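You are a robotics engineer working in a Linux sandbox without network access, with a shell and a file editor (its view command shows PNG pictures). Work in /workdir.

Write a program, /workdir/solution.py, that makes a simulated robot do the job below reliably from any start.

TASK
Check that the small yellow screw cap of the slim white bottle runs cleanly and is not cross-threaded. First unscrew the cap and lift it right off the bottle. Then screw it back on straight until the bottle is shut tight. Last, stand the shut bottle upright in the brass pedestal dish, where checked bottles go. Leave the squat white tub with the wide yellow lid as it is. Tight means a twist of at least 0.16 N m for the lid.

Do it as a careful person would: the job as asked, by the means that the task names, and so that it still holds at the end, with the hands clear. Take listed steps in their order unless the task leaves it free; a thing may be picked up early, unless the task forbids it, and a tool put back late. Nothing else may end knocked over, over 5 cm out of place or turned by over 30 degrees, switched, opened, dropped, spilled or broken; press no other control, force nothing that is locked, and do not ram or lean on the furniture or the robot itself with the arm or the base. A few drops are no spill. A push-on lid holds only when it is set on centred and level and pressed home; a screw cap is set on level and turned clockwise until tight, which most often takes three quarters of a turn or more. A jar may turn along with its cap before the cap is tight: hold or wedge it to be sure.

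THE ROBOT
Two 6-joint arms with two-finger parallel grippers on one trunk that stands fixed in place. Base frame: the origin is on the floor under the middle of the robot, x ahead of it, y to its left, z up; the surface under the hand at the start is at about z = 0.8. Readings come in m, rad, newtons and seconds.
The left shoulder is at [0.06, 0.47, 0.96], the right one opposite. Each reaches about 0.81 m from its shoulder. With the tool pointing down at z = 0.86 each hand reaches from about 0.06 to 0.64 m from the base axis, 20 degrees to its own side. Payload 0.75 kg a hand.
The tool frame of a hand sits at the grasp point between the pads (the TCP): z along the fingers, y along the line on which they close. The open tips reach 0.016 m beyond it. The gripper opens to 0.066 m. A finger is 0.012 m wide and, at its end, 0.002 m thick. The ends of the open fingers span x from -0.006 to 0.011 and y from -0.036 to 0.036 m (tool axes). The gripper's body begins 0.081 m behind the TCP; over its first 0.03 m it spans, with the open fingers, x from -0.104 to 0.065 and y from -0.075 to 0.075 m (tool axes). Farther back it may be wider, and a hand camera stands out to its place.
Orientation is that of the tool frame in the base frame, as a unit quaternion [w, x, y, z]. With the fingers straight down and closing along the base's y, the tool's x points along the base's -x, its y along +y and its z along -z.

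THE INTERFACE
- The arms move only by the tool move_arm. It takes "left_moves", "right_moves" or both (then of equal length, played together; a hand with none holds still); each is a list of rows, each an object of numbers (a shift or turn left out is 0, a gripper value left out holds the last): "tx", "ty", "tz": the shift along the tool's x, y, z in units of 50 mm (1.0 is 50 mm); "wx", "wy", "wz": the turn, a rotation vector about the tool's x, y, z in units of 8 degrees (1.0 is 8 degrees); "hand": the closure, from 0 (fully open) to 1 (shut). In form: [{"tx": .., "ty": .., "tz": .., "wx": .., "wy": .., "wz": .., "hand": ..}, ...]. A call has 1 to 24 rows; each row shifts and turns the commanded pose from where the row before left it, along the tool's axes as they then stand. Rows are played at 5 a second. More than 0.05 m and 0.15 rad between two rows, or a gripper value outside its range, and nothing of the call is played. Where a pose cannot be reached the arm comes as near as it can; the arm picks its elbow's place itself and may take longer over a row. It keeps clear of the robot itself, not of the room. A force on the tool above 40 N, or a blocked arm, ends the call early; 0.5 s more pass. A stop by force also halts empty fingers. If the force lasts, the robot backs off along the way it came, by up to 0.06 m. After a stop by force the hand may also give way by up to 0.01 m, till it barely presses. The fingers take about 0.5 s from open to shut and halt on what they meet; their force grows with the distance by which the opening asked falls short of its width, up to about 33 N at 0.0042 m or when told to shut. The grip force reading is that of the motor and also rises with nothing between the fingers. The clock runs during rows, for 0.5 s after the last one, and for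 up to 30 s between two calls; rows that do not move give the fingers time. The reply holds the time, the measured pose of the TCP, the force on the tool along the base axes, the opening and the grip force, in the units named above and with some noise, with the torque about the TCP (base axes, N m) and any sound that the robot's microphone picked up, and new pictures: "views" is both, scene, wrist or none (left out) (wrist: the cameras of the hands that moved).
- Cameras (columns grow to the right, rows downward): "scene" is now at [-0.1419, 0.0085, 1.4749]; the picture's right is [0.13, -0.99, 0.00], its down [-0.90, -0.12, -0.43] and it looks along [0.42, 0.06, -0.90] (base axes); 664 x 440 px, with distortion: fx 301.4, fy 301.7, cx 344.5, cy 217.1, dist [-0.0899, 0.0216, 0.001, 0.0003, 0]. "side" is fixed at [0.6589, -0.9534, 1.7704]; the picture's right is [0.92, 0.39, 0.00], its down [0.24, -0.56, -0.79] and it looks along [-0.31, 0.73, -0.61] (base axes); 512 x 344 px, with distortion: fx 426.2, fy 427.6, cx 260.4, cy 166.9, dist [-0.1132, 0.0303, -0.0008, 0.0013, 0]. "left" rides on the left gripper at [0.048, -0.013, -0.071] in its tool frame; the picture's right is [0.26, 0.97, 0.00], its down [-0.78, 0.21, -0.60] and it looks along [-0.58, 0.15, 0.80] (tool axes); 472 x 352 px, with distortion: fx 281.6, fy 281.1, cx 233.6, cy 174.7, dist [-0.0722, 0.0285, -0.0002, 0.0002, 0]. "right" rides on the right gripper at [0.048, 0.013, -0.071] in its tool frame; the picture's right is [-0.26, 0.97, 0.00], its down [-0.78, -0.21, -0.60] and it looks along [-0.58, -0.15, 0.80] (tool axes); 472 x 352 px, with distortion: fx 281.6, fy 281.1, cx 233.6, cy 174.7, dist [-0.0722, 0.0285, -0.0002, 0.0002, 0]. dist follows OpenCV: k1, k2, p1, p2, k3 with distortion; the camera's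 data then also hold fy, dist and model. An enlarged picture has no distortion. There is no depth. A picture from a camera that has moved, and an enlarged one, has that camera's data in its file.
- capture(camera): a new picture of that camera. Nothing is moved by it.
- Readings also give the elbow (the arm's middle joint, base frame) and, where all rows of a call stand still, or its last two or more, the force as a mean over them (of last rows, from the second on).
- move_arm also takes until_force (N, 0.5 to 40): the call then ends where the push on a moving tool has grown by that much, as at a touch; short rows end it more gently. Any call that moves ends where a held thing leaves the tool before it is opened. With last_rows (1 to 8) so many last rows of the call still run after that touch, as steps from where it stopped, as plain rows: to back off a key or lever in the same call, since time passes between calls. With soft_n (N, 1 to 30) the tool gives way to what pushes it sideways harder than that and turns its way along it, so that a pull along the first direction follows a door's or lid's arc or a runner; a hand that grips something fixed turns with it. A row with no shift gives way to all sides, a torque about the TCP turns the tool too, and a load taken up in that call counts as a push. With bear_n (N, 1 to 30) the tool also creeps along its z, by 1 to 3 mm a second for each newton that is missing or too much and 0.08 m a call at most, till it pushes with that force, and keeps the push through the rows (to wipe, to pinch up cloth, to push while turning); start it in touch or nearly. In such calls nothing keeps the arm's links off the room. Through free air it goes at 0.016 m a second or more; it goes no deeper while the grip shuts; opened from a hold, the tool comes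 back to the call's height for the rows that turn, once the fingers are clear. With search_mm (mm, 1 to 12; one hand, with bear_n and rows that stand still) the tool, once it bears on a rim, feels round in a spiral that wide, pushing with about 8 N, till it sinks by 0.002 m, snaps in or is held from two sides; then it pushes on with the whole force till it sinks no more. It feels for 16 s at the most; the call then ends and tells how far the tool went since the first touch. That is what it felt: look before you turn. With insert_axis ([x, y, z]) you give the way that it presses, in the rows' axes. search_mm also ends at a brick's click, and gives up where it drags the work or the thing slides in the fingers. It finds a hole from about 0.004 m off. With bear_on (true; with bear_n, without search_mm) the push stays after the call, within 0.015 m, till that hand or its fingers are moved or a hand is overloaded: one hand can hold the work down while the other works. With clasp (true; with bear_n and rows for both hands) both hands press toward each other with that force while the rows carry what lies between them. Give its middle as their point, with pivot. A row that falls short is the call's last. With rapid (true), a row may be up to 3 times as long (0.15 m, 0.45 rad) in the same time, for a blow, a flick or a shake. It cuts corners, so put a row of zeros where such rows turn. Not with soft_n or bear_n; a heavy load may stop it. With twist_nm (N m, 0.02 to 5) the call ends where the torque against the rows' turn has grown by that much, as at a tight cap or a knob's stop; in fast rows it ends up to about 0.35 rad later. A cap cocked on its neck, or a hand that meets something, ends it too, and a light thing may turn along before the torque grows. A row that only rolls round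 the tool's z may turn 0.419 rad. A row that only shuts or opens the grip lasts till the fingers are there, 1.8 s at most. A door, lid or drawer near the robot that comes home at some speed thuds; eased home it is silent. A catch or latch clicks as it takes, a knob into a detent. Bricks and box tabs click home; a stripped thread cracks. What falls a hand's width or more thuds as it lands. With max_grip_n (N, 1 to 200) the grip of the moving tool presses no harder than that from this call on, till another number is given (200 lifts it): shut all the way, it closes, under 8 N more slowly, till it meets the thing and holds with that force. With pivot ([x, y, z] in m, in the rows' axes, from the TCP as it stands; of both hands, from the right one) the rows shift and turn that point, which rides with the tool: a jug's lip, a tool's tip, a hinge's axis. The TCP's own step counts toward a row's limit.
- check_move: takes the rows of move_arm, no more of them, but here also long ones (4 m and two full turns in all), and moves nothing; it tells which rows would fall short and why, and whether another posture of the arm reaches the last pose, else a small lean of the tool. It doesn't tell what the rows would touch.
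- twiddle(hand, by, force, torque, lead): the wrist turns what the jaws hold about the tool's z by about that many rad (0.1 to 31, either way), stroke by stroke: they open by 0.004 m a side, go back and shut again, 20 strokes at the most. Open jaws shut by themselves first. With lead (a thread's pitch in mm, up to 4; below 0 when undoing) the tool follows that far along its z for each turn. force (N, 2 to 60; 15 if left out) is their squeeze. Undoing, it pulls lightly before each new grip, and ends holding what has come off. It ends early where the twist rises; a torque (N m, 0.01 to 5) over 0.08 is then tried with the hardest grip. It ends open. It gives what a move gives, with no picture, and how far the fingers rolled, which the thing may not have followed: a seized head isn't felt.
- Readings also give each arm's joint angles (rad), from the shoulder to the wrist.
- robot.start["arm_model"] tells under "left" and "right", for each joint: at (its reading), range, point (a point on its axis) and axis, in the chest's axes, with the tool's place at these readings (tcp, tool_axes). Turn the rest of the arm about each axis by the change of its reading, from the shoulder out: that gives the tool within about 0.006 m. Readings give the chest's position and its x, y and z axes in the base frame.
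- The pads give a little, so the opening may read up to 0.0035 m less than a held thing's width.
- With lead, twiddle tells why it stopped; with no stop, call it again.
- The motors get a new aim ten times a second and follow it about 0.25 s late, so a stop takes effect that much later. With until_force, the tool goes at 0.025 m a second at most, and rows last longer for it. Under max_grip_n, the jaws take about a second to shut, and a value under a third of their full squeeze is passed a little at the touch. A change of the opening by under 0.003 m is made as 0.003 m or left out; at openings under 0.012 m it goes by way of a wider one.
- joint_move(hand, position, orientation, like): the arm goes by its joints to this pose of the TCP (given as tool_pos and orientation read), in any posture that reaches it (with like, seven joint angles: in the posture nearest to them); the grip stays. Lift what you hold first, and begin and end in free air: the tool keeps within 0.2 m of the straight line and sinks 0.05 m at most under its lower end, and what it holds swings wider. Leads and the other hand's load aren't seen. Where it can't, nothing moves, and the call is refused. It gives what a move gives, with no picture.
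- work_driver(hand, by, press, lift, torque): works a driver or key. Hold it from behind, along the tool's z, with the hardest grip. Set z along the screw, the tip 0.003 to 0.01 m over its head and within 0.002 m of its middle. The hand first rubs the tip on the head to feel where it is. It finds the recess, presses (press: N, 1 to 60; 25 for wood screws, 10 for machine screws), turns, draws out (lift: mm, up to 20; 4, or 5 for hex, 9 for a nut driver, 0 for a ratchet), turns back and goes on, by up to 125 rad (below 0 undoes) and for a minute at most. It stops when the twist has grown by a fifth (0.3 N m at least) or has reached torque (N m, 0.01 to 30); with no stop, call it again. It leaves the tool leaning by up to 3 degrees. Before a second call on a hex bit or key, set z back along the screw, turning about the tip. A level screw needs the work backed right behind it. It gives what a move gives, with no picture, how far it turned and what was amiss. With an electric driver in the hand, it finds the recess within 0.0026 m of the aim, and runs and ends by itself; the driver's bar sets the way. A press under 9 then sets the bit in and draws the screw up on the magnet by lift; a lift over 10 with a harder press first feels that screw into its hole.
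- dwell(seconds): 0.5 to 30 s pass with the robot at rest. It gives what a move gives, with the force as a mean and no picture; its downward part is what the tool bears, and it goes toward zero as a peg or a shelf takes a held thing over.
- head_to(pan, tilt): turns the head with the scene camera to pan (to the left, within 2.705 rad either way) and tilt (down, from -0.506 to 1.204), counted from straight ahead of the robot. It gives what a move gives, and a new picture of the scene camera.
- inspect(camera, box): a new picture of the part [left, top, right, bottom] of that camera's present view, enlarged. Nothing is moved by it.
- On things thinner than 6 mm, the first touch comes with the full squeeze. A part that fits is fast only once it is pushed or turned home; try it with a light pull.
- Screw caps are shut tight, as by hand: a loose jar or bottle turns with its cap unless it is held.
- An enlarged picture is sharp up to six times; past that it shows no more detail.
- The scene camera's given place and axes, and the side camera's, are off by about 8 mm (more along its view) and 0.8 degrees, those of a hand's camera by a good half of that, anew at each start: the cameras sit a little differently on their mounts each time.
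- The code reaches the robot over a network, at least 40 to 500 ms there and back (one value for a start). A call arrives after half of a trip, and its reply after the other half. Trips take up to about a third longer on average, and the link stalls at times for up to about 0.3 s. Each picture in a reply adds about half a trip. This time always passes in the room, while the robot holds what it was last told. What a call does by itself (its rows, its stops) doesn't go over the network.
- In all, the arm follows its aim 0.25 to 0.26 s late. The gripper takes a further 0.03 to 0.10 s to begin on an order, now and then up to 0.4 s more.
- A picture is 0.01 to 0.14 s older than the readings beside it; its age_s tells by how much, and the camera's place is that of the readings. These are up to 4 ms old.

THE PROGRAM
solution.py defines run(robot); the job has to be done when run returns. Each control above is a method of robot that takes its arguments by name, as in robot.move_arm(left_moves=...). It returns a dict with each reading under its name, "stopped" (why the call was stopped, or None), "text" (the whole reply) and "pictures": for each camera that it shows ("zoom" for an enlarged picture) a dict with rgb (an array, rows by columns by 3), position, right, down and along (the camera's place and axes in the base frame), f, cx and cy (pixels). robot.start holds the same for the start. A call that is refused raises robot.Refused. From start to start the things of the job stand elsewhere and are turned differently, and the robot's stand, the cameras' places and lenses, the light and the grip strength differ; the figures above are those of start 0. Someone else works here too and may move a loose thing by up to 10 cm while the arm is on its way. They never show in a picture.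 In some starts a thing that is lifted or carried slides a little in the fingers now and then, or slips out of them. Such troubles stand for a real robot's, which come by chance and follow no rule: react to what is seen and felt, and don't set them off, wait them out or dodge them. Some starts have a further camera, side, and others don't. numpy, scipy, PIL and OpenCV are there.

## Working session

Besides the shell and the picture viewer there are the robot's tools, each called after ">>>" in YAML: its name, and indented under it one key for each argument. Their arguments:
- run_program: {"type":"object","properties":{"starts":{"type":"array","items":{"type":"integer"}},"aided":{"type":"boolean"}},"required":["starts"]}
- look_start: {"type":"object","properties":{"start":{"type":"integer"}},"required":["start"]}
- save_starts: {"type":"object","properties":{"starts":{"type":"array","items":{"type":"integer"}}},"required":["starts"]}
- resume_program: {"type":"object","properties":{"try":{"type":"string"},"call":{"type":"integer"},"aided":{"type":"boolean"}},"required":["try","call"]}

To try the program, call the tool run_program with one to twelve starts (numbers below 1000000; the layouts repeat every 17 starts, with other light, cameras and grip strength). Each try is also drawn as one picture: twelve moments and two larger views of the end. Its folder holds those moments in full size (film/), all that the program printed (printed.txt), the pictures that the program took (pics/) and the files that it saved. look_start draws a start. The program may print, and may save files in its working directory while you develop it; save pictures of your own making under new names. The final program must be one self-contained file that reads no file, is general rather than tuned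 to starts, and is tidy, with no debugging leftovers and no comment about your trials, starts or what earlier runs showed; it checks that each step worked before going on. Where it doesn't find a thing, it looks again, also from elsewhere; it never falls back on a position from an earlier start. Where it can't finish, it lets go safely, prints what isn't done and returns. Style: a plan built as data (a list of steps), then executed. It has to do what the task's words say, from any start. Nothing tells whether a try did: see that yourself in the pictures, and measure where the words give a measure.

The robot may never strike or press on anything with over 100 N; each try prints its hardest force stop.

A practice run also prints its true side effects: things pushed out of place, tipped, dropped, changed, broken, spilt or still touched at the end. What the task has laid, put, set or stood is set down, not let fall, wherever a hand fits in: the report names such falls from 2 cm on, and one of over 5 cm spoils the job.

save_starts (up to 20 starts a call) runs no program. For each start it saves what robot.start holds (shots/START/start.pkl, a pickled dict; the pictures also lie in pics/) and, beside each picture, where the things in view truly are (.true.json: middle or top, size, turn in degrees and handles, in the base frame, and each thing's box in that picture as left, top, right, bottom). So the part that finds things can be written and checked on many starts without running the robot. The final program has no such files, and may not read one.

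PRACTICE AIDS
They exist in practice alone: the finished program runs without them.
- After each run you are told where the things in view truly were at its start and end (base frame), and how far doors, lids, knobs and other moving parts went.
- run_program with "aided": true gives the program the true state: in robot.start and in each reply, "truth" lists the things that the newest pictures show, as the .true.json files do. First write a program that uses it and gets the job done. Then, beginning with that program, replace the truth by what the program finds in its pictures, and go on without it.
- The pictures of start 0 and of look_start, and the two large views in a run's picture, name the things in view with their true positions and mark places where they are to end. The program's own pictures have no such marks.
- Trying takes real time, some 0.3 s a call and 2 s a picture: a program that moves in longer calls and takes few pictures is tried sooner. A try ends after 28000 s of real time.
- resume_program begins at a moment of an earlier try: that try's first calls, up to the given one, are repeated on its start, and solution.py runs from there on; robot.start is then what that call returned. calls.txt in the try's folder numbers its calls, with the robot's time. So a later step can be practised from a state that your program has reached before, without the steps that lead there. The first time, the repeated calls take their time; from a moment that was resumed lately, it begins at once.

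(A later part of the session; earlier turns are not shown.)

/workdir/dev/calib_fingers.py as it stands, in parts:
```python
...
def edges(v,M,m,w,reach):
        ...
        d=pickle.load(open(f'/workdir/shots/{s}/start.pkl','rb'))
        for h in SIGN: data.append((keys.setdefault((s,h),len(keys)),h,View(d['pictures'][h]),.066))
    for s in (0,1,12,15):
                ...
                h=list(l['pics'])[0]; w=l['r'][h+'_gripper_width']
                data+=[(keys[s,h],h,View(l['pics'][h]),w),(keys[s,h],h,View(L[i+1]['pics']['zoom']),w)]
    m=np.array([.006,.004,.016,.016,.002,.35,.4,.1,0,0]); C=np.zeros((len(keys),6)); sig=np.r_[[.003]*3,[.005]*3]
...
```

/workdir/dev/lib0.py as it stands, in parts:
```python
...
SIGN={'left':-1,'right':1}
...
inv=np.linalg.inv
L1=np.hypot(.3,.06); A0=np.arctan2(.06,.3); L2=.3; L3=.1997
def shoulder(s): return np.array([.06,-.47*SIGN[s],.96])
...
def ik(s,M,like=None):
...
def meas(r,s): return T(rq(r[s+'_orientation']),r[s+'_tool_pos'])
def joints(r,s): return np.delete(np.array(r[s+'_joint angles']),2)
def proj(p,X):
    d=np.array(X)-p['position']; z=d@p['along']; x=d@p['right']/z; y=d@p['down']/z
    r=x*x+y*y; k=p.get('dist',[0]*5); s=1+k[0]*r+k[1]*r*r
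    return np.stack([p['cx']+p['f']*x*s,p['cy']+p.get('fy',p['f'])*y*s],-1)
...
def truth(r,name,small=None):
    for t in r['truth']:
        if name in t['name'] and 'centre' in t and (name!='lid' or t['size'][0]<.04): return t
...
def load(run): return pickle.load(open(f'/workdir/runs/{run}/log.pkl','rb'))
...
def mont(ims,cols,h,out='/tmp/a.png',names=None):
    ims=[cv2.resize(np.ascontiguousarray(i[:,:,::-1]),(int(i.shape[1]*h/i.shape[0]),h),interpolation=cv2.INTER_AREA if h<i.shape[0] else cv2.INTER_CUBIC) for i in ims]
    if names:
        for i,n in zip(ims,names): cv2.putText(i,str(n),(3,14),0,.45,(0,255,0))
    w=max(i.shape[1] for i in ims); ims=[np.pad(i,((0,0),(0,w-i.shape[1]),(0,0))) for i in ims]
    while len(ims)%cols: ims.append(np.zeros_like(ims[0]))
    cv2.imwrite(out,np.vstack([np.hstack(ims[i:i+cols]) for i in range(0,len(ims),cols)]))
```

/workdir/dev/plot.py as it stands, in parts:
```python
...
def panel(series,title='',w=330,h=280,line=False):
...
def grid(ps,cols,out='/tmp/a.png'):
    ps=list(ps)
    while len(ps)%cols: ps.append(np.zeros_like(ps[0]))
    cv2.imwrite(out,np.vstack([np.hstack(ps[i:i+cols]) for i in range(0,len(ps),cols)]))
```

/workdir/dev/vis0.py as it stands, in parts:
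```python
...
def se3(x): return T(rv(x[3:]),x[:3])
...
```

```bash
cd /workdir/dev; sed -i "s|for h in SIGN: data.append((keys.setdefault((s,h),len(keys)),h,View(d\['pictures'\]\[h\]),.066))|for h in SIGN: NOM[s,h]=camrel(d,h,d['pictures'][h]); data.append((keys.setdefault((s,h),len(keys)),(s,h),View(d['pictures'][h]),.066))|; s|data+=\[(keys\[s,h\],h,View(l\['pics'\]\[h\]),w),(keys\[s,h\],h,View|data+=[(keys[s,h],(s,h),View(l['pics'][h]),w),(keys[s,h],(s,h),View|" calib_fingers.py; python3 calib_fingers.py | tail -2; python3 calib_bottle.py | sed -n '8p;/topzoom/p' | cut -c1-150
cat > /tmp/f.py <<'E'
import sys; sys.path.insert(0,'/workdir/dev')
from lib0 import *; from plot import *
S=[[[[],[]],[[],[]]] for _ in range(6)]
for run in ['003_start0','003_start4','004_start0']+[f'005_start{s}' for s in(0,1,12,15)]:
    L=load(run)
    for a,b in zip(L,L[1:]):
        if b['tag'] in('undo','jump'): continue
        for h in SIGN:
            q=ik(h,meas(b['r'],h),joints(b['r'],h)); qc=ik(h,b['cmd'][h],q)
            if q is None or qc is None: continue
            d=joints(b['r'],h)-joints(a['r'],h); M=meas(b['r'],h); w=M[:3,3]-.15*M[:3,2]-shoulder(h); el=np.sin(q[1]+A0)*L1
            lever=[np.hypot(*w[:2]),np.hypot(*w[:2]),np.hypot(*w[:2])-el,np.hypot(*M[:2,2]),np.hypot(*M[:2,2]),np.hypot(*M[:2,2])]
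            for j in range(6):
                if abs(d[j])>.004: S[j][int(d[j]>0)][0].append(lever[j]); S[j][int(d[j]>0)][1].append(np.clip((q-qc)[j]*1e3,-30,70))
grid([panel([(np.array(a),np.array(b)) for a,b in s],'e%d vs lever; blue: moved -'%i,w=450,h=350) for i,s in enumerate(S)],3)
E
python3 /tmp/f.py
```

```text
3 0.07446948389031377 [0.00882, 0.00097, 0.01543, 0.01551, 0.00216, 0.20361, 0.42379, 0.35636, 0.09704, -6e-05] [ 0.0002  0.      0.     -0.0004  0.0009  0.001 ] [0.0029 0.0028 0.0056 0.0048 0.0047 0.0057]
[0.8095 0.8871 0.9444 0.9516 0.9577 0.9697 0.9718 0.9722 0.9722 0.9722]
[0.02168, 0.00351, 0.08377, 0.02321, 0.09124, 0.01318, 0.01366, 0.11847, 0.01333, 0.1333, 0.01288, 0.1352, 0.01198, 0.13594] 0.7331406284155402
(0, 'left', 'topzoom') 0.70 [-4.7 -0.5  2.8] [2.1 1.2]
(0, 'left', 'topzoom') 0.70 [-3.7 -0.2  2.6] [2.  1.1]
(0, 'left', 'topzoom') 0.70 [-3.9 -1.3  3. ] [2.1 1.1]
(0, 'left', 'topzoom') 0.83 [-2.7 -1.8  3. ] [2.1 1.2]
(0, 'left', 'topzoom') 0.72 [-3.7 -0.4  2.8] [2.1 1.1]
(0, 'left', 'topzoom') 0.74 [-2.4 -0.4  2.4] [2.1 1.2]
(0, 'left', 'topzoom') 0.71 [-3.6 -0.   2.6] [2.1 1.1]
(1, 'left', 'topzoom') 0.74 [-2.6 -1.4  3.8] [1.1 2.1]
(1, 'left', 'topzoom') 0.72 [-2.3 -1.1  3.6] [1.1 2. ]
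(1, 'left', 'topzoom') 0.75 [-2.2 -2.4  3.7] [1.2 2.4]
(1, 'left', 'topzoom') 0.82 [-0.9 -2.5  3.9] [0.9 2.4]
(1, 'left', 'topzoom') 0.72 [-2.3 -1.5  3.7] [1.1 2. ]
(1, 'left', 'topzoom') 0.79 [-1.2 -1.3  3.3] [0.9 2.1]
(1, 'left', 'topzoom') 0.72 [-2.6 -1.2  3.8] [1.1 2. ]
(12, 'right', 'topzoom') 0.69 [-2.3 -4.5  0.4] [1.9 0.5]
(12, 'right', 'topzoom') 0.70 [-1.4 -4.4  0.2] [1.9 0.5]
(12, 'right', 'topzoom') 0.76 [-0.8 -5.6  0.6] [1.9 0.4]
(12, 'right', 'topzoom') 0.85 [ 0.4 -4.7  0.7] [2.  0.5]
(12, 'right', 'topzoom') 0.69 [-1.5 -4.6  0.1] [1.9 0.5]
(12, 'right', 'topzoom') 0.83 [-0.5 -3.6  0.3] [1.9 0.5]
(12, 'right', 'topzoom') 0.70 [-1.4 -4.4  0.2] [1.9 0.5]
(15, 'right', 'topzoom') 0.85 [-1.4  0.2  0.9] [ 0.2 -0.3]
(15, 'right', 'topzoom') 0.84 [-1.  -0.1  1.1] [ 0.2 -0.3]
(15, 'right', 'topzoom') 0.76 [0.7 0.6 0.5] [ 0.1 -0.4]
(15, 'right', 'topzoom') 0.78 [0.3 2.3 0.7] [ 0.2 -0.5]
(15, 'right', 'topzoom') 0.85 [-1.1 -0.3  0.8] [ 0.2 -0.2]
(15, 'right', 'topzoom') 0.83 [-1.7  1.7  0.7] [ 0.4 -0.4]
(15, 'right', 'topzoom') 0.84 [-1.1  0.   0.9] [ 0.2 -0.2]
```

View /tmp/a.png

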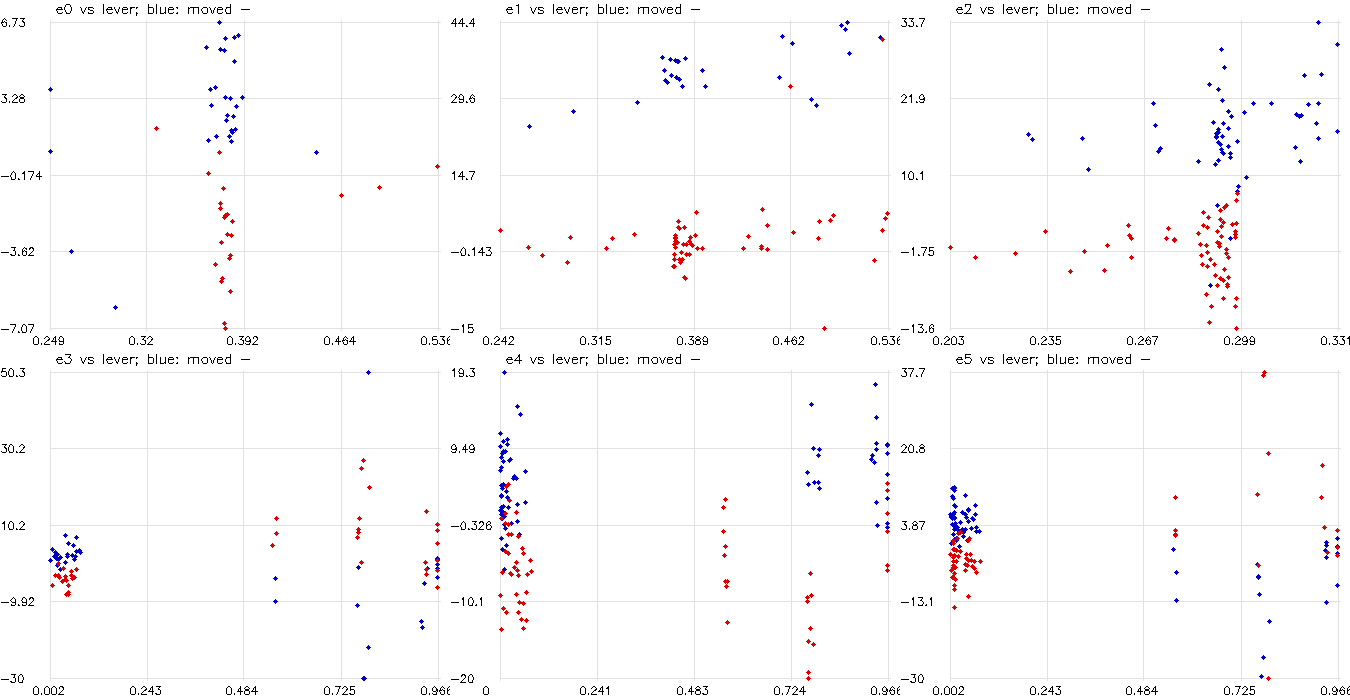

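```bash
cd /workdir/dev; cat > p1_geom.py <<'E'
"""Unscrew the slim bottle's cap, lift it off, screw it back on tight and stand the bottle in the dish.

One hand holds the bottle on the bench from the side while the other works the cap from above.
The joint readings are too coarse for this, so every approach is steered by fitting the outlines
of the bottle, its cap and the dish to enlarged pictures.  Units: metres, radians, newtons.
"""
import cv2
import numpy as np
from scipy.spatial.transform import Rotation

HANDS = ("left", "right")
UP = np.array([0.0, 0.0, 1.0])
BENCH = 0.8
OPEN = 0.066


class Failed(Exception):
    """A step could not be done."""


# ---------------------------------------------------------------- geometry

def turn(vector):
    return Rotation.from_rotvec(vector).as_matrix()


def turn_of(matrix):
    return Rotation.from_matrix(matrix).as_rotvec()


def about_y(angle):
    c, s = np.cos(angle), np.sin(angle)
    return np.array([[c, 0, s], [0, 1, 0], [-s, 0, c]])


def about_z(angle):
    c, s = np.cos(angle), np.sin(angle)
    return np.array([[c, -s, 0], [s, c, 0], [0, 0, 1]])


def frame(axes=np.eye(3), origin=(0, 0, 0)):
    pose = np.eye(4)
    pose[:3, :3], pose[:3, 3] = axes, origin
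    return pose


def apply(pose, points):
    return np.asarray(points) @ pose[:3, :3].T + pose[:3, 3]


def shifted(pose, shift):
    return frame(pose[:3, :3], pose[:3, 3] + shift)


def nudged(pose, change, centre):
    """The pose shifted by change[:3] and turned by change[3:] about the point centre."""
    spin = turn(change[3:])
    return frame(spin @ pose[:3, :3], centre + spin @ (pose[:3, 3] - centre) + change[:3])


def swing(a, b):
    """The smallest turn that takes direction a to direction b."""
    axis = np.cross(a, b)
    return turn(axis / max(norm(axis), 1e-9) * angle_between(a, b))


def angle_between(a, b):
    return np.arctan2(norm(np.cross(a, b)), np.dot(a, b))


def norm(vector):
    return float(np.linalg.norm(vector))


def heading(yaw):
    return np.array([np.cos(yaw), np.sin(yaw), 0.0])


def pointing(yaw, pitch):
    """Tool axes with the fingers heading along yaw, pitch below level, and closing level."""
    return about_z(yaw) @ about_y(np.pi / 2 + pitch)


def standing(place, height=BENCH):
    return frame(origin=(place[0], place[1], height))


# ---------------------------------------------------------------- arm kinematics

UPPER_ARM, UPPER_BEND, FOREARM, HAND_LENGTH = 0.3059, 0.1974, 0.3, 0.1997
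MIRROR = {"left": -1, "right": 1}
JOINT_RANGE = np.array([[-3.05, 3.05], [-1.81, 1.22], [0.2, 3.1], [-3.05, 3.05], [-1.83, 2.19], [-3.05, 3.05]])


def shoulder(hand):
    return np.array([0.06, -0.47 * MIRROR[hand], 0.96])


def bearing(hand, place):
    return np.arctan2(place[1] - shoulder(hand)[1], place[0] - shoulder(hand)[0])


def links(hand, q):
    """Elbow, wrist and tool pose at the joint angles q."""
    side = MIRROR[hand]
    waist = about_z(side * q[0])
    elbow = shoulder(hand) + (waist @ about_y(q[1] + UPPER_BEND))[:, 2] * UPPER_ARM
    forearm = waist @ about_y(q[1] + q[2])
    wrist = elbow + forearm[:, 2] * FOREARM
    axes = forearm @ about_z(side * q[3]) @ about_y(q[4]) @ about_z(side * q[5])
    return elbow, wrist, frame(axes, wrist + axes[:, 2] * HAND_LENGTH)


def solve(hand, pose, like=np.zeros(6)):
    """Joint angles for a tool pose, with the wrist nearest to like; None when out of reach."""
    side = MIRROR[hand]
    wrist = pose[:3, 3] - pose[:3, 2] * HAND_LENGTH - shoulder(hand)
    span = norm(wrist)
    if not 0.02 < span < UPPER_ARM + FOREARM:
        return None
    waist = np.arctan2(wrist[1], wrist[0])
    lean = (np.arctan2(norm(wrist[:2]), wrist[2]) - UPPER_BEND
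            - np.arccos((UPPER_ARM ** 2 + span ** 2 - FOREARM ** 2) / (2 * UPPER_ARM * span)))
    bend = np.pi + UPPER_BEND - np.arccos((UPPER_ARM ** 2 + FOREARM ** 2 - span ** 2) / (2 * UPPER_ARM * FOREARM))
    w = (about_z(waist) @ about_y(lean + bend)).T @ pose[:3, :3]
    options = [np.array([side * waist, lean, bend, side * np.arctan2(s * w[1, 2], s * w[0, 2]),
                         s * np.arccos(np.clip(w[2, 2], -1, 1)), side * np.arctan2(s * w[2, 1], -s * w[2, 0])])
               for s in (1, -1)]
    return min(options, key=lambda q: np.abs(q - like)[3:5].sum())
E
cat > p2_vision.py <<'E'


# ---------------------------------------------------------------- pictures and outlines

class View:
    """A picture together with the pose of its camera."""

    def __init__(self, picture, pose=None):
        self.rgb = picture["rgb"]
        self.smooth = cv2.GaussianBlur(self.rgb.astype(np.float32), (0, 0), 0.8)
        self.size = np.array(self.rgb.shape[1::-1])
        self.focal = np.array([picture["f"], picture.get("fy", picture["f"])])
        self.centre = np.array([picture["cx"], picture["cy"]])
        self.radial = picture.get("dist", (0, 0))[:2]
        if pose is None:
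            u, _, v = np.linalg.svd(np.stack([picture["right"], picture["down"], picture["along"]], 1))
            pose = frame(u @ v, picture["position"])
        self.pose = pose

    def local(self, points):
        return (np.asarray(points) - self.pose[:3, 3]) @ self.pose[:3, :3]

    def project(self, points):
        local = self.local(points)
        flat = local[..., :2] / np.maximum(local[..., 2:], 1e-3)
        r2 = np.minimum((flat ** 2).sum(-1, keepdims=True), 2.5)
        return flat * (1 + self.radial[0] * r2 + self.radial[1] * r2 ** 2) * self.focal + self.centre

    def ray(self, pixel):
        """The direction seen at a pixel, scaled to unit depth."""
        flat = bent = (np.asarray(pixel, float) - self.centre) / self.focal
        for _ in range(5):
            r2 = flat @ flat
            flat = bent / (1 + self.radial[0] * r2 + self.radial[1] * r2 ** 2)
        return self.pose[:3, :3] @ np.append(flat, 1.0)

    def on_level(self, pixel, height):
        ray = self.ray(pixel)
        return self.pose[:3, 3] + ray * (height - self.pose[2, 3]) / ray[2]

    def colours(self, pixels):
        pixels = pixels.astype(np.float32)
        return cv2.remap(self.smooth, pixels[..., 0], pixels[..., 1], cv2.INTER_LINEAR,
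                         borderMode=cv2.BORDER_REPLICATE)

    def shows(self, pixels):
        return ((pixels > 4) & (pixels < self.size - 5)).all(-1)


def yellowness(rgb):
    red, green, blue = np.moveaxis(rgb, -1, 0)
    return (green - blue - 0.4 * np.abs(red - green)) / (green + blue + 20)


def yellow_edge(inner, outer):
    return (yellowness(inner) - yellowness(outer)) / 0.12


def dark_edge(inner, outer):
    inner, outer = inner.mean(-1), outer.mean(-1)
    return np.log((outer + 15) / (inner + 15)) * np.clip(1.4 - inner / 130, 0.1, 1) / 0.3


def any_edge(inner, outer):
    step = np.log((outer + 25) / (inner + 25))
    grey = step.mean(-1, keepdims=True)
    return np.sqrt(grey[..., 0] ** 2 + 4 * ((step - grey) ** 2).sum(-1)) / 0.1


class Lathe:
    """A round thing made of convex parts, each a profile of (radius, height) and a kind of edge.

    Only the heights within a part's span give true edges; the rest is where it joins the next part.
    """

    def __init__(self, *parts):
        angles = np.linspace(0, 2 * np.pi, 96, endpoint=False)
        self.parts = [(np.array([(r * np.cos(a), r * np.sin(a), z) for r, z in profile for a in angles]), edge, span)
                      for profile, edge, span in parts]
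        self.points = np.concatenate([part[0] for part in self.parts])
        self.middle = np.array([0, 0, (self.points[:, 2].min() + self.points[:, 2].max()) / 2])

    def outline(self, view, pose):
        """For each part: its visible outline points, their outward normals in the picture, its edge."""
        eye = apply(np.linalg.inv(pose), view.pose[:3, 3])
        flats = [view.project(apply(pose, part[0])).astype(np.float32) for part in self.parts]
        rings = [cv2.convexHull(flat, returnPoints=False)[:, 0] for flat in flats]
        gaps = [abs(eye[2] - np.clip(eye[2], part[0][:, 2].min(), part[0][:, 2].max())) for part in self.parts]
        result = []
        for (points, edge, span), flat, ring, gap in zip(self.parts, flats, rings, gaps):
            ring = np.append(ring, ring[0])
            sides = np.diff(flat[ring], axis=0)
            lengths = np.linalg.norm(sides, axis=1) + 1e-6
            run = np.append(0, np.cumsum(lengths))
            at = np.linspace(0, run[-1], 80, endpoint=False)
            side = np.searchsorted(run, at, "right") - 1
            spots = np.stack([np.interp(at, run, points[ring, k]) for k in range(3)], 1)
            normals = (sides / lengths[:, None])[side] @ np.array([[0, -1], [1, 0]])
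            pixels = view.project(apply(pose, spots))
            keep = view.shows(pixels) & (spots[:, 2] >= span[0]) & (spots[:, 2] <= span[1])
            for other_flat, other_ring, other_gap in zip(flats, rings, gaps):
                if other_gap < gap:
                    keep &= [cv2.pointPolygonTest(other_flat[other_ring], tuple(p), True) < -3 for p in pixels]
            result.append((spots[keep], normals[keep], edge))
        return result


class Fingers:
    """The edges of both fingertips as the hand's own camera sees them, in the tool frame."""

    def __init__(self, opening):
        points, ways = [], []
        for side in (1, -1):
            flip = np.array([1, side, 1])
            near, far = np.array([0.0084, opening / 2, 0.0155]), np.array([-0.0014, opening / 2, 0.0155])
            for start, way, first, last, sense in (
                    (near + (0, 0.0021, 0), np.array([0.204, 0.424, -1]) * 0.03, 0.06, 1.0, -1),
                    (near, far - near, 0.2, 0.8, 1),
                    (far, np.array([-0.356, 0.097, -1]) * 0.03, 0.06, 1.0, 1)):
                points += [(start + t * way) * flip for t in np.linspace(first, last, 14)]
                ways += [way * flip * sense * side] * 14
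        self.points, self.ways = np.array(points), np.array(ways)

    def outline(self, view, pose):
        pixels = view.project(apply(pose, self.points))
        along = view.project(apply(pose, self.points + 0.01 * self.ways)) - pixels
        normals = along / np.linalg.norm(along, axis=1, keepdims=True) @ np.array([[0, 1], [-1, 0]])
        keep = view.shows(pixels)
        return [(self.points[keep], normals[keep], dark_edge)]


WHOLE = (-1, 1)
BODY_PART = ([(0.0218, 0), (0.0241, 0.0035), (0.0241, 0.084), (0.0233, 0.0914), (0.0132, 0.1082)],
             any_edge, (-1, 0.107))
NECK_PART = ([(0.0115, 0.1083), (0.0115, 0.1185)], any_edge, (0.112, 0.117))
CAP_PART = ([(0.0137, 0.1186), (0.0137, 0.1196), (0.0134, 0.1335), (0.0129, 0.1354), (0.012, 0.1361)],
            yellow_edge, WHOLE)
BOTTLE = Lathe(BODY_PART, NECK_PART, CAP_PART)
CAP = Lathe(CAP_PART)
CAP_MIDDLE, CAP_TOP = 0.127, 0.136


def edge_profiles(view, pixels, normals, edge, reach):
    """Along each normal: the offsets tried, the edge strength (0 to 1) and the colour slope there."""
    offsets = np.arange(-reach - 1.5, reach + 1.6, 0.5)
    colours = view.colours(pixels[:, None] + offsets[:, None] * normals[:, None])
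    strength = np.maximum(edge(colours[:, :-6], colours[:, 6:]), 0) ** 2
    slope = np.linalg.norm(colours[:, 4:-2] - colours[:, 2:-4], axis=-1)
    return offsets[3:-3], strength / (1 + strength), slope


def consensus(lever, offsets, strength, slope, change, spread):
    """The pose step that lays most of the outline on edges, from random sets of edge peaks."""
    random = np.random.default_rng(0)
    peaks = strength * (slope >= np.roll(slope, 1, 1)) * (slope >= np.roll(slope, -1, 1))
    odds = (peaks ** 2).ravel() + 1e-9
    rows, columns = np.unravel_index(random.choice(odds.size, (2500, 6), p=odds / odds.sum()), peaks.shape)
    picked = lever[rows]
    steps = np.linalg.solve(picked.transpose(0, 2, 1) @ picked + np.diag(spread ** -2.0),
                            (picked * offsets[columns][..., None]).sum(1)[..., None]
                            - (change / spread ** 2)[:, None])[..., 0]
    support = np.pad(cv2.GaussianBlur(cv2.dilate(peaks, np.ones((1, 7))), (9, 1), 2), ((0, 0), (1, 1)))

    def merit(trials):
        index = np.clip(np.rint((trials @ lever.T - offsets[0]) * 2).astype(int) + 1, 0, len(offsets) + 1)
        return support[np.arange(len(lever)), index].sum(1) - 0.5 * (((change + trials) / spread) ** 2).sum(1)

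    steps = np.vstack([steps[np.argsort(-merit(steps))[:40]], np.zeros(6)])
    for width in (4.0, 2.5, 1.5):
        near = peaks * np.exp(-0.5 * ((offsets - (steps @ lever.T)[..., None]) / width) ** 2)
        weight, target = near.max(-1), offsets[near.argmax(-1)]
        weighted = lever.T * weight[:, None]
        steps = np.linalg.solve(weighted @ lever + np.diag(spread ** -2.0),
                                weighted @ target[..., None] - (change / spread ** 2)[:, None])[..., 0]
    return steps[np.argmax(merit(steps))]


def polish(lever, offsets, strength, slope, change, spread):
    """A robust least-squares step to the nearest edges, and how well each point then agrees."""
    found = offsets[np.argmax(strength * np.sqrt(slope) * np.exp(-0.5 * (offsets / offsets[-1]) ** 2), 1)]
    for _ in range(3):
        pull = slope ** 2 * np.exp(-0.5 * ((offsets - found[:, None]) / 1.2) ** 2) + 1e-9
        found = (pull * offsets).sum(1) / pull.sum(1)
    clear = np.clip(4 * strength[np.arange(len(found)), np.rint((found - offsets[0]) * 2).astype(int)], 0, 1)
    step = np.zeros(6)
    for _ in range(6):
        weighted = lever.T * clear / (1 + (found - lever @ step) ** 2) ** 2
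        step = np.linalg.solve(weighted @ lever + np.diag(spread ** -2.0), weighted @ found - change / spread ** 2)
    return step, clear * (np.abs(found - lever @ step) < 1.5)


def fit(view, shape, guess, centre, shift, tilt, reaches=(24, 8)):
    """Lay a shape's outline on the picture's edges, starting from a guess that may be off by
    about shift and by about tilt round the point centre.

    Gives the pose and, for each part, the share of its visible outline that lies on edges.
    """
    spread = np.append(np.broadcast_to(shift, 3), np.broadcast_to(tilt, 3))
    change = np.zeros(6)
    for reach, wide in [(reach, True) for reach in reaches] + [(4, False)] * 3:
        pose = nudged(guess, change, centre)
        parts = shape.outline(view, pose)
        points, normals = (np.concatenate([part[k] for part in parts]) for k in (0, 1))
        if len(points) < 15:
            return pose, np.zeros(len(parts))
        pixels = view.project(apply(pose, points))
        lever = np.stack([((view.project(apply(nudged(guess, change + 1e-6 * unit, centre), points)) - pixels)
                           * normals).sum(1) / 1e-6 for unit in np.eye(6)], 1)
        profiles = [edge_profiles(view, view.project(apply(pose, spots)), across, edge, reach)
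                    for spots, across, edge in parts if len(spots)]
        evidence = (lever, profiles[0][0], *(np.concatenate([p[k] for p in profiles]) for k in (1, 2)), change, spread)
        if wide:
            change = change + consensus(*evidence)
        else:
            step, agree = polish(*evidence)
            change = change + step
    shares = np.split(agree, np.cumsum([len(part[0]) for part in parts])[:-1])
    return nudged(guess, change, centre), np.array([share.sum() / max(len(share), 12) for share in shares])


def blob_guesses(view, shape, guess, feature, within, scales=(0.88, 1.0, 1.13), count=2):
    """Guesses moved to where a patch of the shape's size stands out most in the feature picture."""
    middle = apply(guess, shape.middle)
    spot, depth = view.project(middle), view.local(middle)[2]
    hull = cv2.convexHull((view.project(apply(guess, shape.points)) - spot).astype(np.float32))[:, 0]
    shrink = max(1.0, np.abs(hull).max() / 16)
    small = cv2.resize(feature, None, fx=1 / shrink, fy=1 / shrink, interpolation=cv2.INTER_AREA)
    stands_out = []
    for scale in scales:
        inner, outer = np.zeros((2, 51, 51), np.float32)
        for patch, grown in ((inner, 1.0), (outer, 1.3)):
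            cv2.fillConvexPoly(patch, np.rint((hull * scale * grown / shrink + 25) * 16).astype(np.int32), 1, shift=4)
        ring = outer - inner
        stands_out.append(cv2.filter2D(small, -1, inner / inner.sum() - ring / ring.sum()))
    stands_out = np.array(stands_out)
    pixels = (np.stack(np.meshgrid(*map(np.arange, small.shape[::-1])), -1) + 0.5) * shrink - 0.5
    stands_out -= 0.05 * (np.linalg.norm(pixels - spot, axis=-1) * depth / view.focal[0] / within) ** 2
    guesses = []
    for _ in range(count):
        k, row, column = np.unravel_index(stands_out.argmax(), stands_out.shape)
        guesses.append(shifted(guess, view.pose[:3, 3] + view.ray(pixels[row, column]) * depth / scales[k] - middle))
        stands_out[:, max(row - 10, 0):row + 11, max(column - 10, 0):column + 11] = -9
    return guesses


def find_bottle(view, guess, within=0.03, tilt=0.06):
    """The pose of the capped bottle near a guess, or None."""
    feature = np.clip(yellowness(view.smooth), 0, 0.35)
    for start in blob_guesses(view, CAP, guess, feature, within):
        middle = apply(start, CAP.middle)
        pose, (body, _, cap) = fit(view, BOTTLE, start, middle, 0.08 * view.local(middle)[2], (tilt, tilt, 1e-4))
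        if body > 0.4 and cap > 0.5:
            return pose
    return None


def find_mount(view, opening):
    """The camera's true pose in the tool frame, from a view that is placed in the tool frame; or None."""
    tool, (share,) = fit(view, Fingers(opening), frame(), view.pose[:3, 3], 0.005, 0.005, reaches=(45, 10))
    return np.linalg.inv(tool) @ view.pose if share > 0.7 else None
E
cat > build.sh <<'E'
cd /workdir/dev; cat p[0-9]_*.py > core.py
E
sh build.sh
cat > dbg.py <<'E'
import numpy as np, cv2, pickle, core as C
from lib0 import load, mont, meas, truth, rq
np.set_printoptions(precision=4,suppress=True,linewidth=190)
def overlay(v,shape,pose,im=None,col=None):
    im=v.rgb.copy() if im is None else im
    for k,(X,n,e) in enumerate(shape.outline(v,pose)):
        for p in v.project(C.apply(pose,X)):
            cv2.circle(im,tuple(int(round(a*16)) for a in p),18,col or [(0,255,0),(0,200,255),(255,0,255),(255,0,0)][k%4],-1,cv2.LINE_AA,4)
    return im
E
cat > /tmp/f.py <<'E'
import sys,time; sys.path.insert(0,'/workdir/dev')
from dbg import *
from calib_fingers import se3
_,CAM=pickle.load(open('/workdir/dev/fingers.pkl','rb'))
MT={};E=[];t=time.time()
for s in range(57):
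    d=pickle.load(open(f'/workdir/shots/{s}/start.pkl','rb'))
    for h in C.HANDS:
        v=C.View(d['pictures'][h]); v.pose=np.linalg.inv(meas(d,h))@v.pose
        m=C.find_mount(v,d[h+'_gripper_width']); MT[s,h]=m
        if m is None: print('none',s,h); continue
        E.append(C.apply(m@np.linalg.inv(v.pose@se3(CAM[s,h])),[0,0,.02])-[0,0,.02])
E=np.array(E)*1e3; print(E.mean(0),E.std(0),np.abs(E-E.mean(0)).max(0),time.time()-t)
ims=[]
for run in ['005_start0','005_start1','005_start12','005_start15','004_start0']:
    s=int(run.split('start')[1]); L=load(run); b=np.array(truth(L[0]['r'],'bottle')['centre'])
    for l in L:
        if l['tag'] in('topzoom','sidezoom_bottle','scene_bottle','side_bottle','holdzoom','hold','side_bottle'):
          for p in l['pics'].values():
            v=C.View(p); h=min(C.HANDS,key=lambda h:np.linalg.norm(meas(l['r'],h)[:3,3]-v.pose[:3,3]))
            if np.linalg.norm(meas(l['r'],h)[:3,3]-v.pose[:3,3])<.12: v.pose=meas(l['r'],h)@MT[s,h]
            t=time.time();M=C.find_bottle(v,C.standing(b));t=time.time()-t
            if M is None: print(s,l['tag'],'NONE'); ims.append(v.rgb); continue
            if l['tag']!='topzoom' or s==0: print(s,h,l['tag'],np.round((C.apply(M,[0,0,.127])-[b[0],b[1],.927])*1e3,1),np.degrees(M[:2,2]).round(1),C.fit(v,C.BOTTLE,M,M[:3,3],.001,.01,())[1].round(2),'%.2f'%t)
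            if 'hold' in l['tag'] or (s==0 and l['tag']=='sidezoom_bottle'): ims.append(overlay(v,C.BOTTLE,M))
mont(ims[:12],4,352)
E
python3 /tmp/f.py
```

```text
[-0.3191 -0.0616 -0.2463] [0.2939 0.4331 0.8448] [2.2947 3.2864 6.3332] 3.3300559520721436
0 left scene_bottle [3.  3.7 0.2] [-0.5 -0.1] [0.79 0.   0.69] 0.06
0 right side_bottle [-3.8  4.  12.9] [ 0.1 -1.4] [1.   0.   0.78] 0.05
0 left topzoom [-4.3 -1.2  2.5] [1.8 1.4] [0.9  0.   0.88] 0.04
0 left topzoom [-3.5 -0.7  2.3] [1.8 1.2] [0.92 0.   0.9 ] 0.04
0 left topzoom [-3.4 -1.   2.4] [2. 1.] [0.97 0.   0.82] 0.04
0 left topzoom [-3.3 -1.1  2.5] [2.3 1.1] [0.92 0.   1.  ] 0.04
0 left topzoom [-3.3 -0.8  2.2] [1.9 1.2] [0.95 0.   0.89] 0.04
0 left topzoom [-3.3 -1.1  1.7] [2.1 1.4] [0.88 0.   1.  ] 0.04
0 left topzoom [-3.1 -0.9  2.3] [1.8 1.3] [0.92 0.   0.9 ] 0.04
0 right side_bottle [ 1.6 -5.3 -5.1] [0.2 1.2] [0.9  0.08 0.66] 0.06
0 right sidezoom_bottle [ 1.1 -6.1 -4.5] [0.2 1. ] [0.96 0.17 0.97] 0.05
0 right side_bottle [ 7.4  3.8 -6. ] [-0.8  1.9] [0.69 0.33 0.81] 0.06
0 sidezoom_bottle NONE
0 right side_bottle [ 6.2 -5.7 -6.6] [-3.4  5.1] [0.8  0.46 0.75] 0.05
0 right sidezoom_bottle [ 6.3 -2.9 -6.1] [-5.3  2.3] [0.62 0.29 0.68] 0.05
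1 right scene_bottle [ 6.6  4.7 12.6] [-1.5 -0.9] [0.96 0.   0.74] 0.05
1 left side_bottle [-6.1 -0.6  2. ] [-0.1  0.2] [0.99 0.   1.  ] 0.04
1 left side_bottle [-2.7 -0.2  5.5] [-0.4  1.6] [0.97 0.   0.7 ] 0.06
1 left sidezoom_bottle [-2.4 -0.3  5.7] [-0.1  1.5] [0.94 0.17 0.9 ] 0.05
1 left side_bottle [4.2 3.8 5.8] [-0.3  0.2] [0.95 0.67 0.86] 0.06
1 left sidezoom_bottle [2.9 4.5 6.1] [-0.6  0.4] [0.98 0.76 0.84] 0.05
1 left side_bottle [3.4 7.  6.1] [ 0.3 -0.1] [1.   0.92 0.83] 0.05
1 left sidezoom_bottle [3.1 7.3 6.2] [-0.3  0.3] [1.   0.58 0.79] 0.04
1 right side_bottle [ 3.  -2.7  9.1] [ 2.5 -3.5] [0.78 0.   0.94] 0.06
1 right sidezoom_bottle [ 2.4 -3.3  9.6] [ 2.4 -3.7] [0.83 0.08 0.89] 0.05
1 right side_bottle [17.  -3.4  9.3] [5.2 0.1] [0.92 1.   0.98] 0.06
1 right sidezoom_bottle [13.8 -7.5  9.7] [ 3.8 -1.9] [0.82 0.25 0.85] 0.05
1 right side_bottle [ 17.8 -14.3   9.8] [ 3.5 -2.4] [0.89 0.83 0.87] 0.05
1 right sidezoom_bottle [ 15.7 -14.5   8.3] [ 3.1 -2.8] [0.89 0.5  0.89] 0.05
12 left scene_bottle [-11.7 -12.2   3.4] [1. 0.] [0.93 0.   0.99] 0.05
12 left side_bottle [ 3.7 -0.4  2.9] [0.  0.5] [0.97 0.   1.  ] 0.05
12 left side_bottle [2.7 2.9 4.1] [2.  1.8] [0.94 0.08 0.93] 0.06
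12 left sidezoom_bottle [2.7 3.1 4.3] [2.  1.7] [1.   0.33 0.88] 0.05
12 left side_bottle [8.  5.4 3.5] [2.9 0.3] [0.92 1.   0.85] 0.06
12 left sidezoom_bottle [8.  5.5 4.3] [2.1 1.6] [0.97 1.   1.  ] 0.04
12 left side_bottle [9.  5.9 3.8] [ 3.3 -0.2] [1.   1.   0.86] 0.05
12 left sidezoom_bottle [8.7 6.6 3.9] [3.2 0.2] [1.   0.67 0.83] 0.04
15 left scene_bottle [-4.  -5.5  1.5] [0.6 0.2] [1. 0. 1.] 0.05
15 left side_bottle [ 2.  -7.7  0.8] [-0.1  0.6] [0.93 0.   0.99] 0.05
15 left side_bottle [  1.8   4.1 -10.9] [-1.5 -3.7] [0.96 0.   1.  ] 0.06
15 left sidezoom_bottle [  1.8   4.3 -10.7] [-1.5 -3.7] [0.98 0.25 1.  ] 0.04
15 left side_bottle [-10.8  -7.5 -13.4] [-0.2 -3.5] [0.93 0.83 1.  ] 0.05
15 left sidezoom_bottle [-11.   -6.8 -13.1] [-0.4 -3.2] [0.96 0.92 0.96] 0.04
15 left side_bottle [-15.5 -13.  -14.5] [-0.2 -2.1] [0.9 1.  1. ] 0.05
15 left sidezoom_bottle [-16.3 -13.  -14.6] [ 0.5 -3.6] [0.95 0.83 0.96] 0.04
0 right hold [ 7.2 -5.9 -6.4] [-2.3  2.5] [0.84 0.   0.73] 0.05
0 holdzoom NONE
0 hold NONE
0 holdzoom NONE
0 hold NONE
0 holdzoom NONE
0 right hold [ 7.6 -2.1 -4. ] [-0.2  1.7] [0.8  0.   0.71] 0.03
0 holdzoom NONE
```

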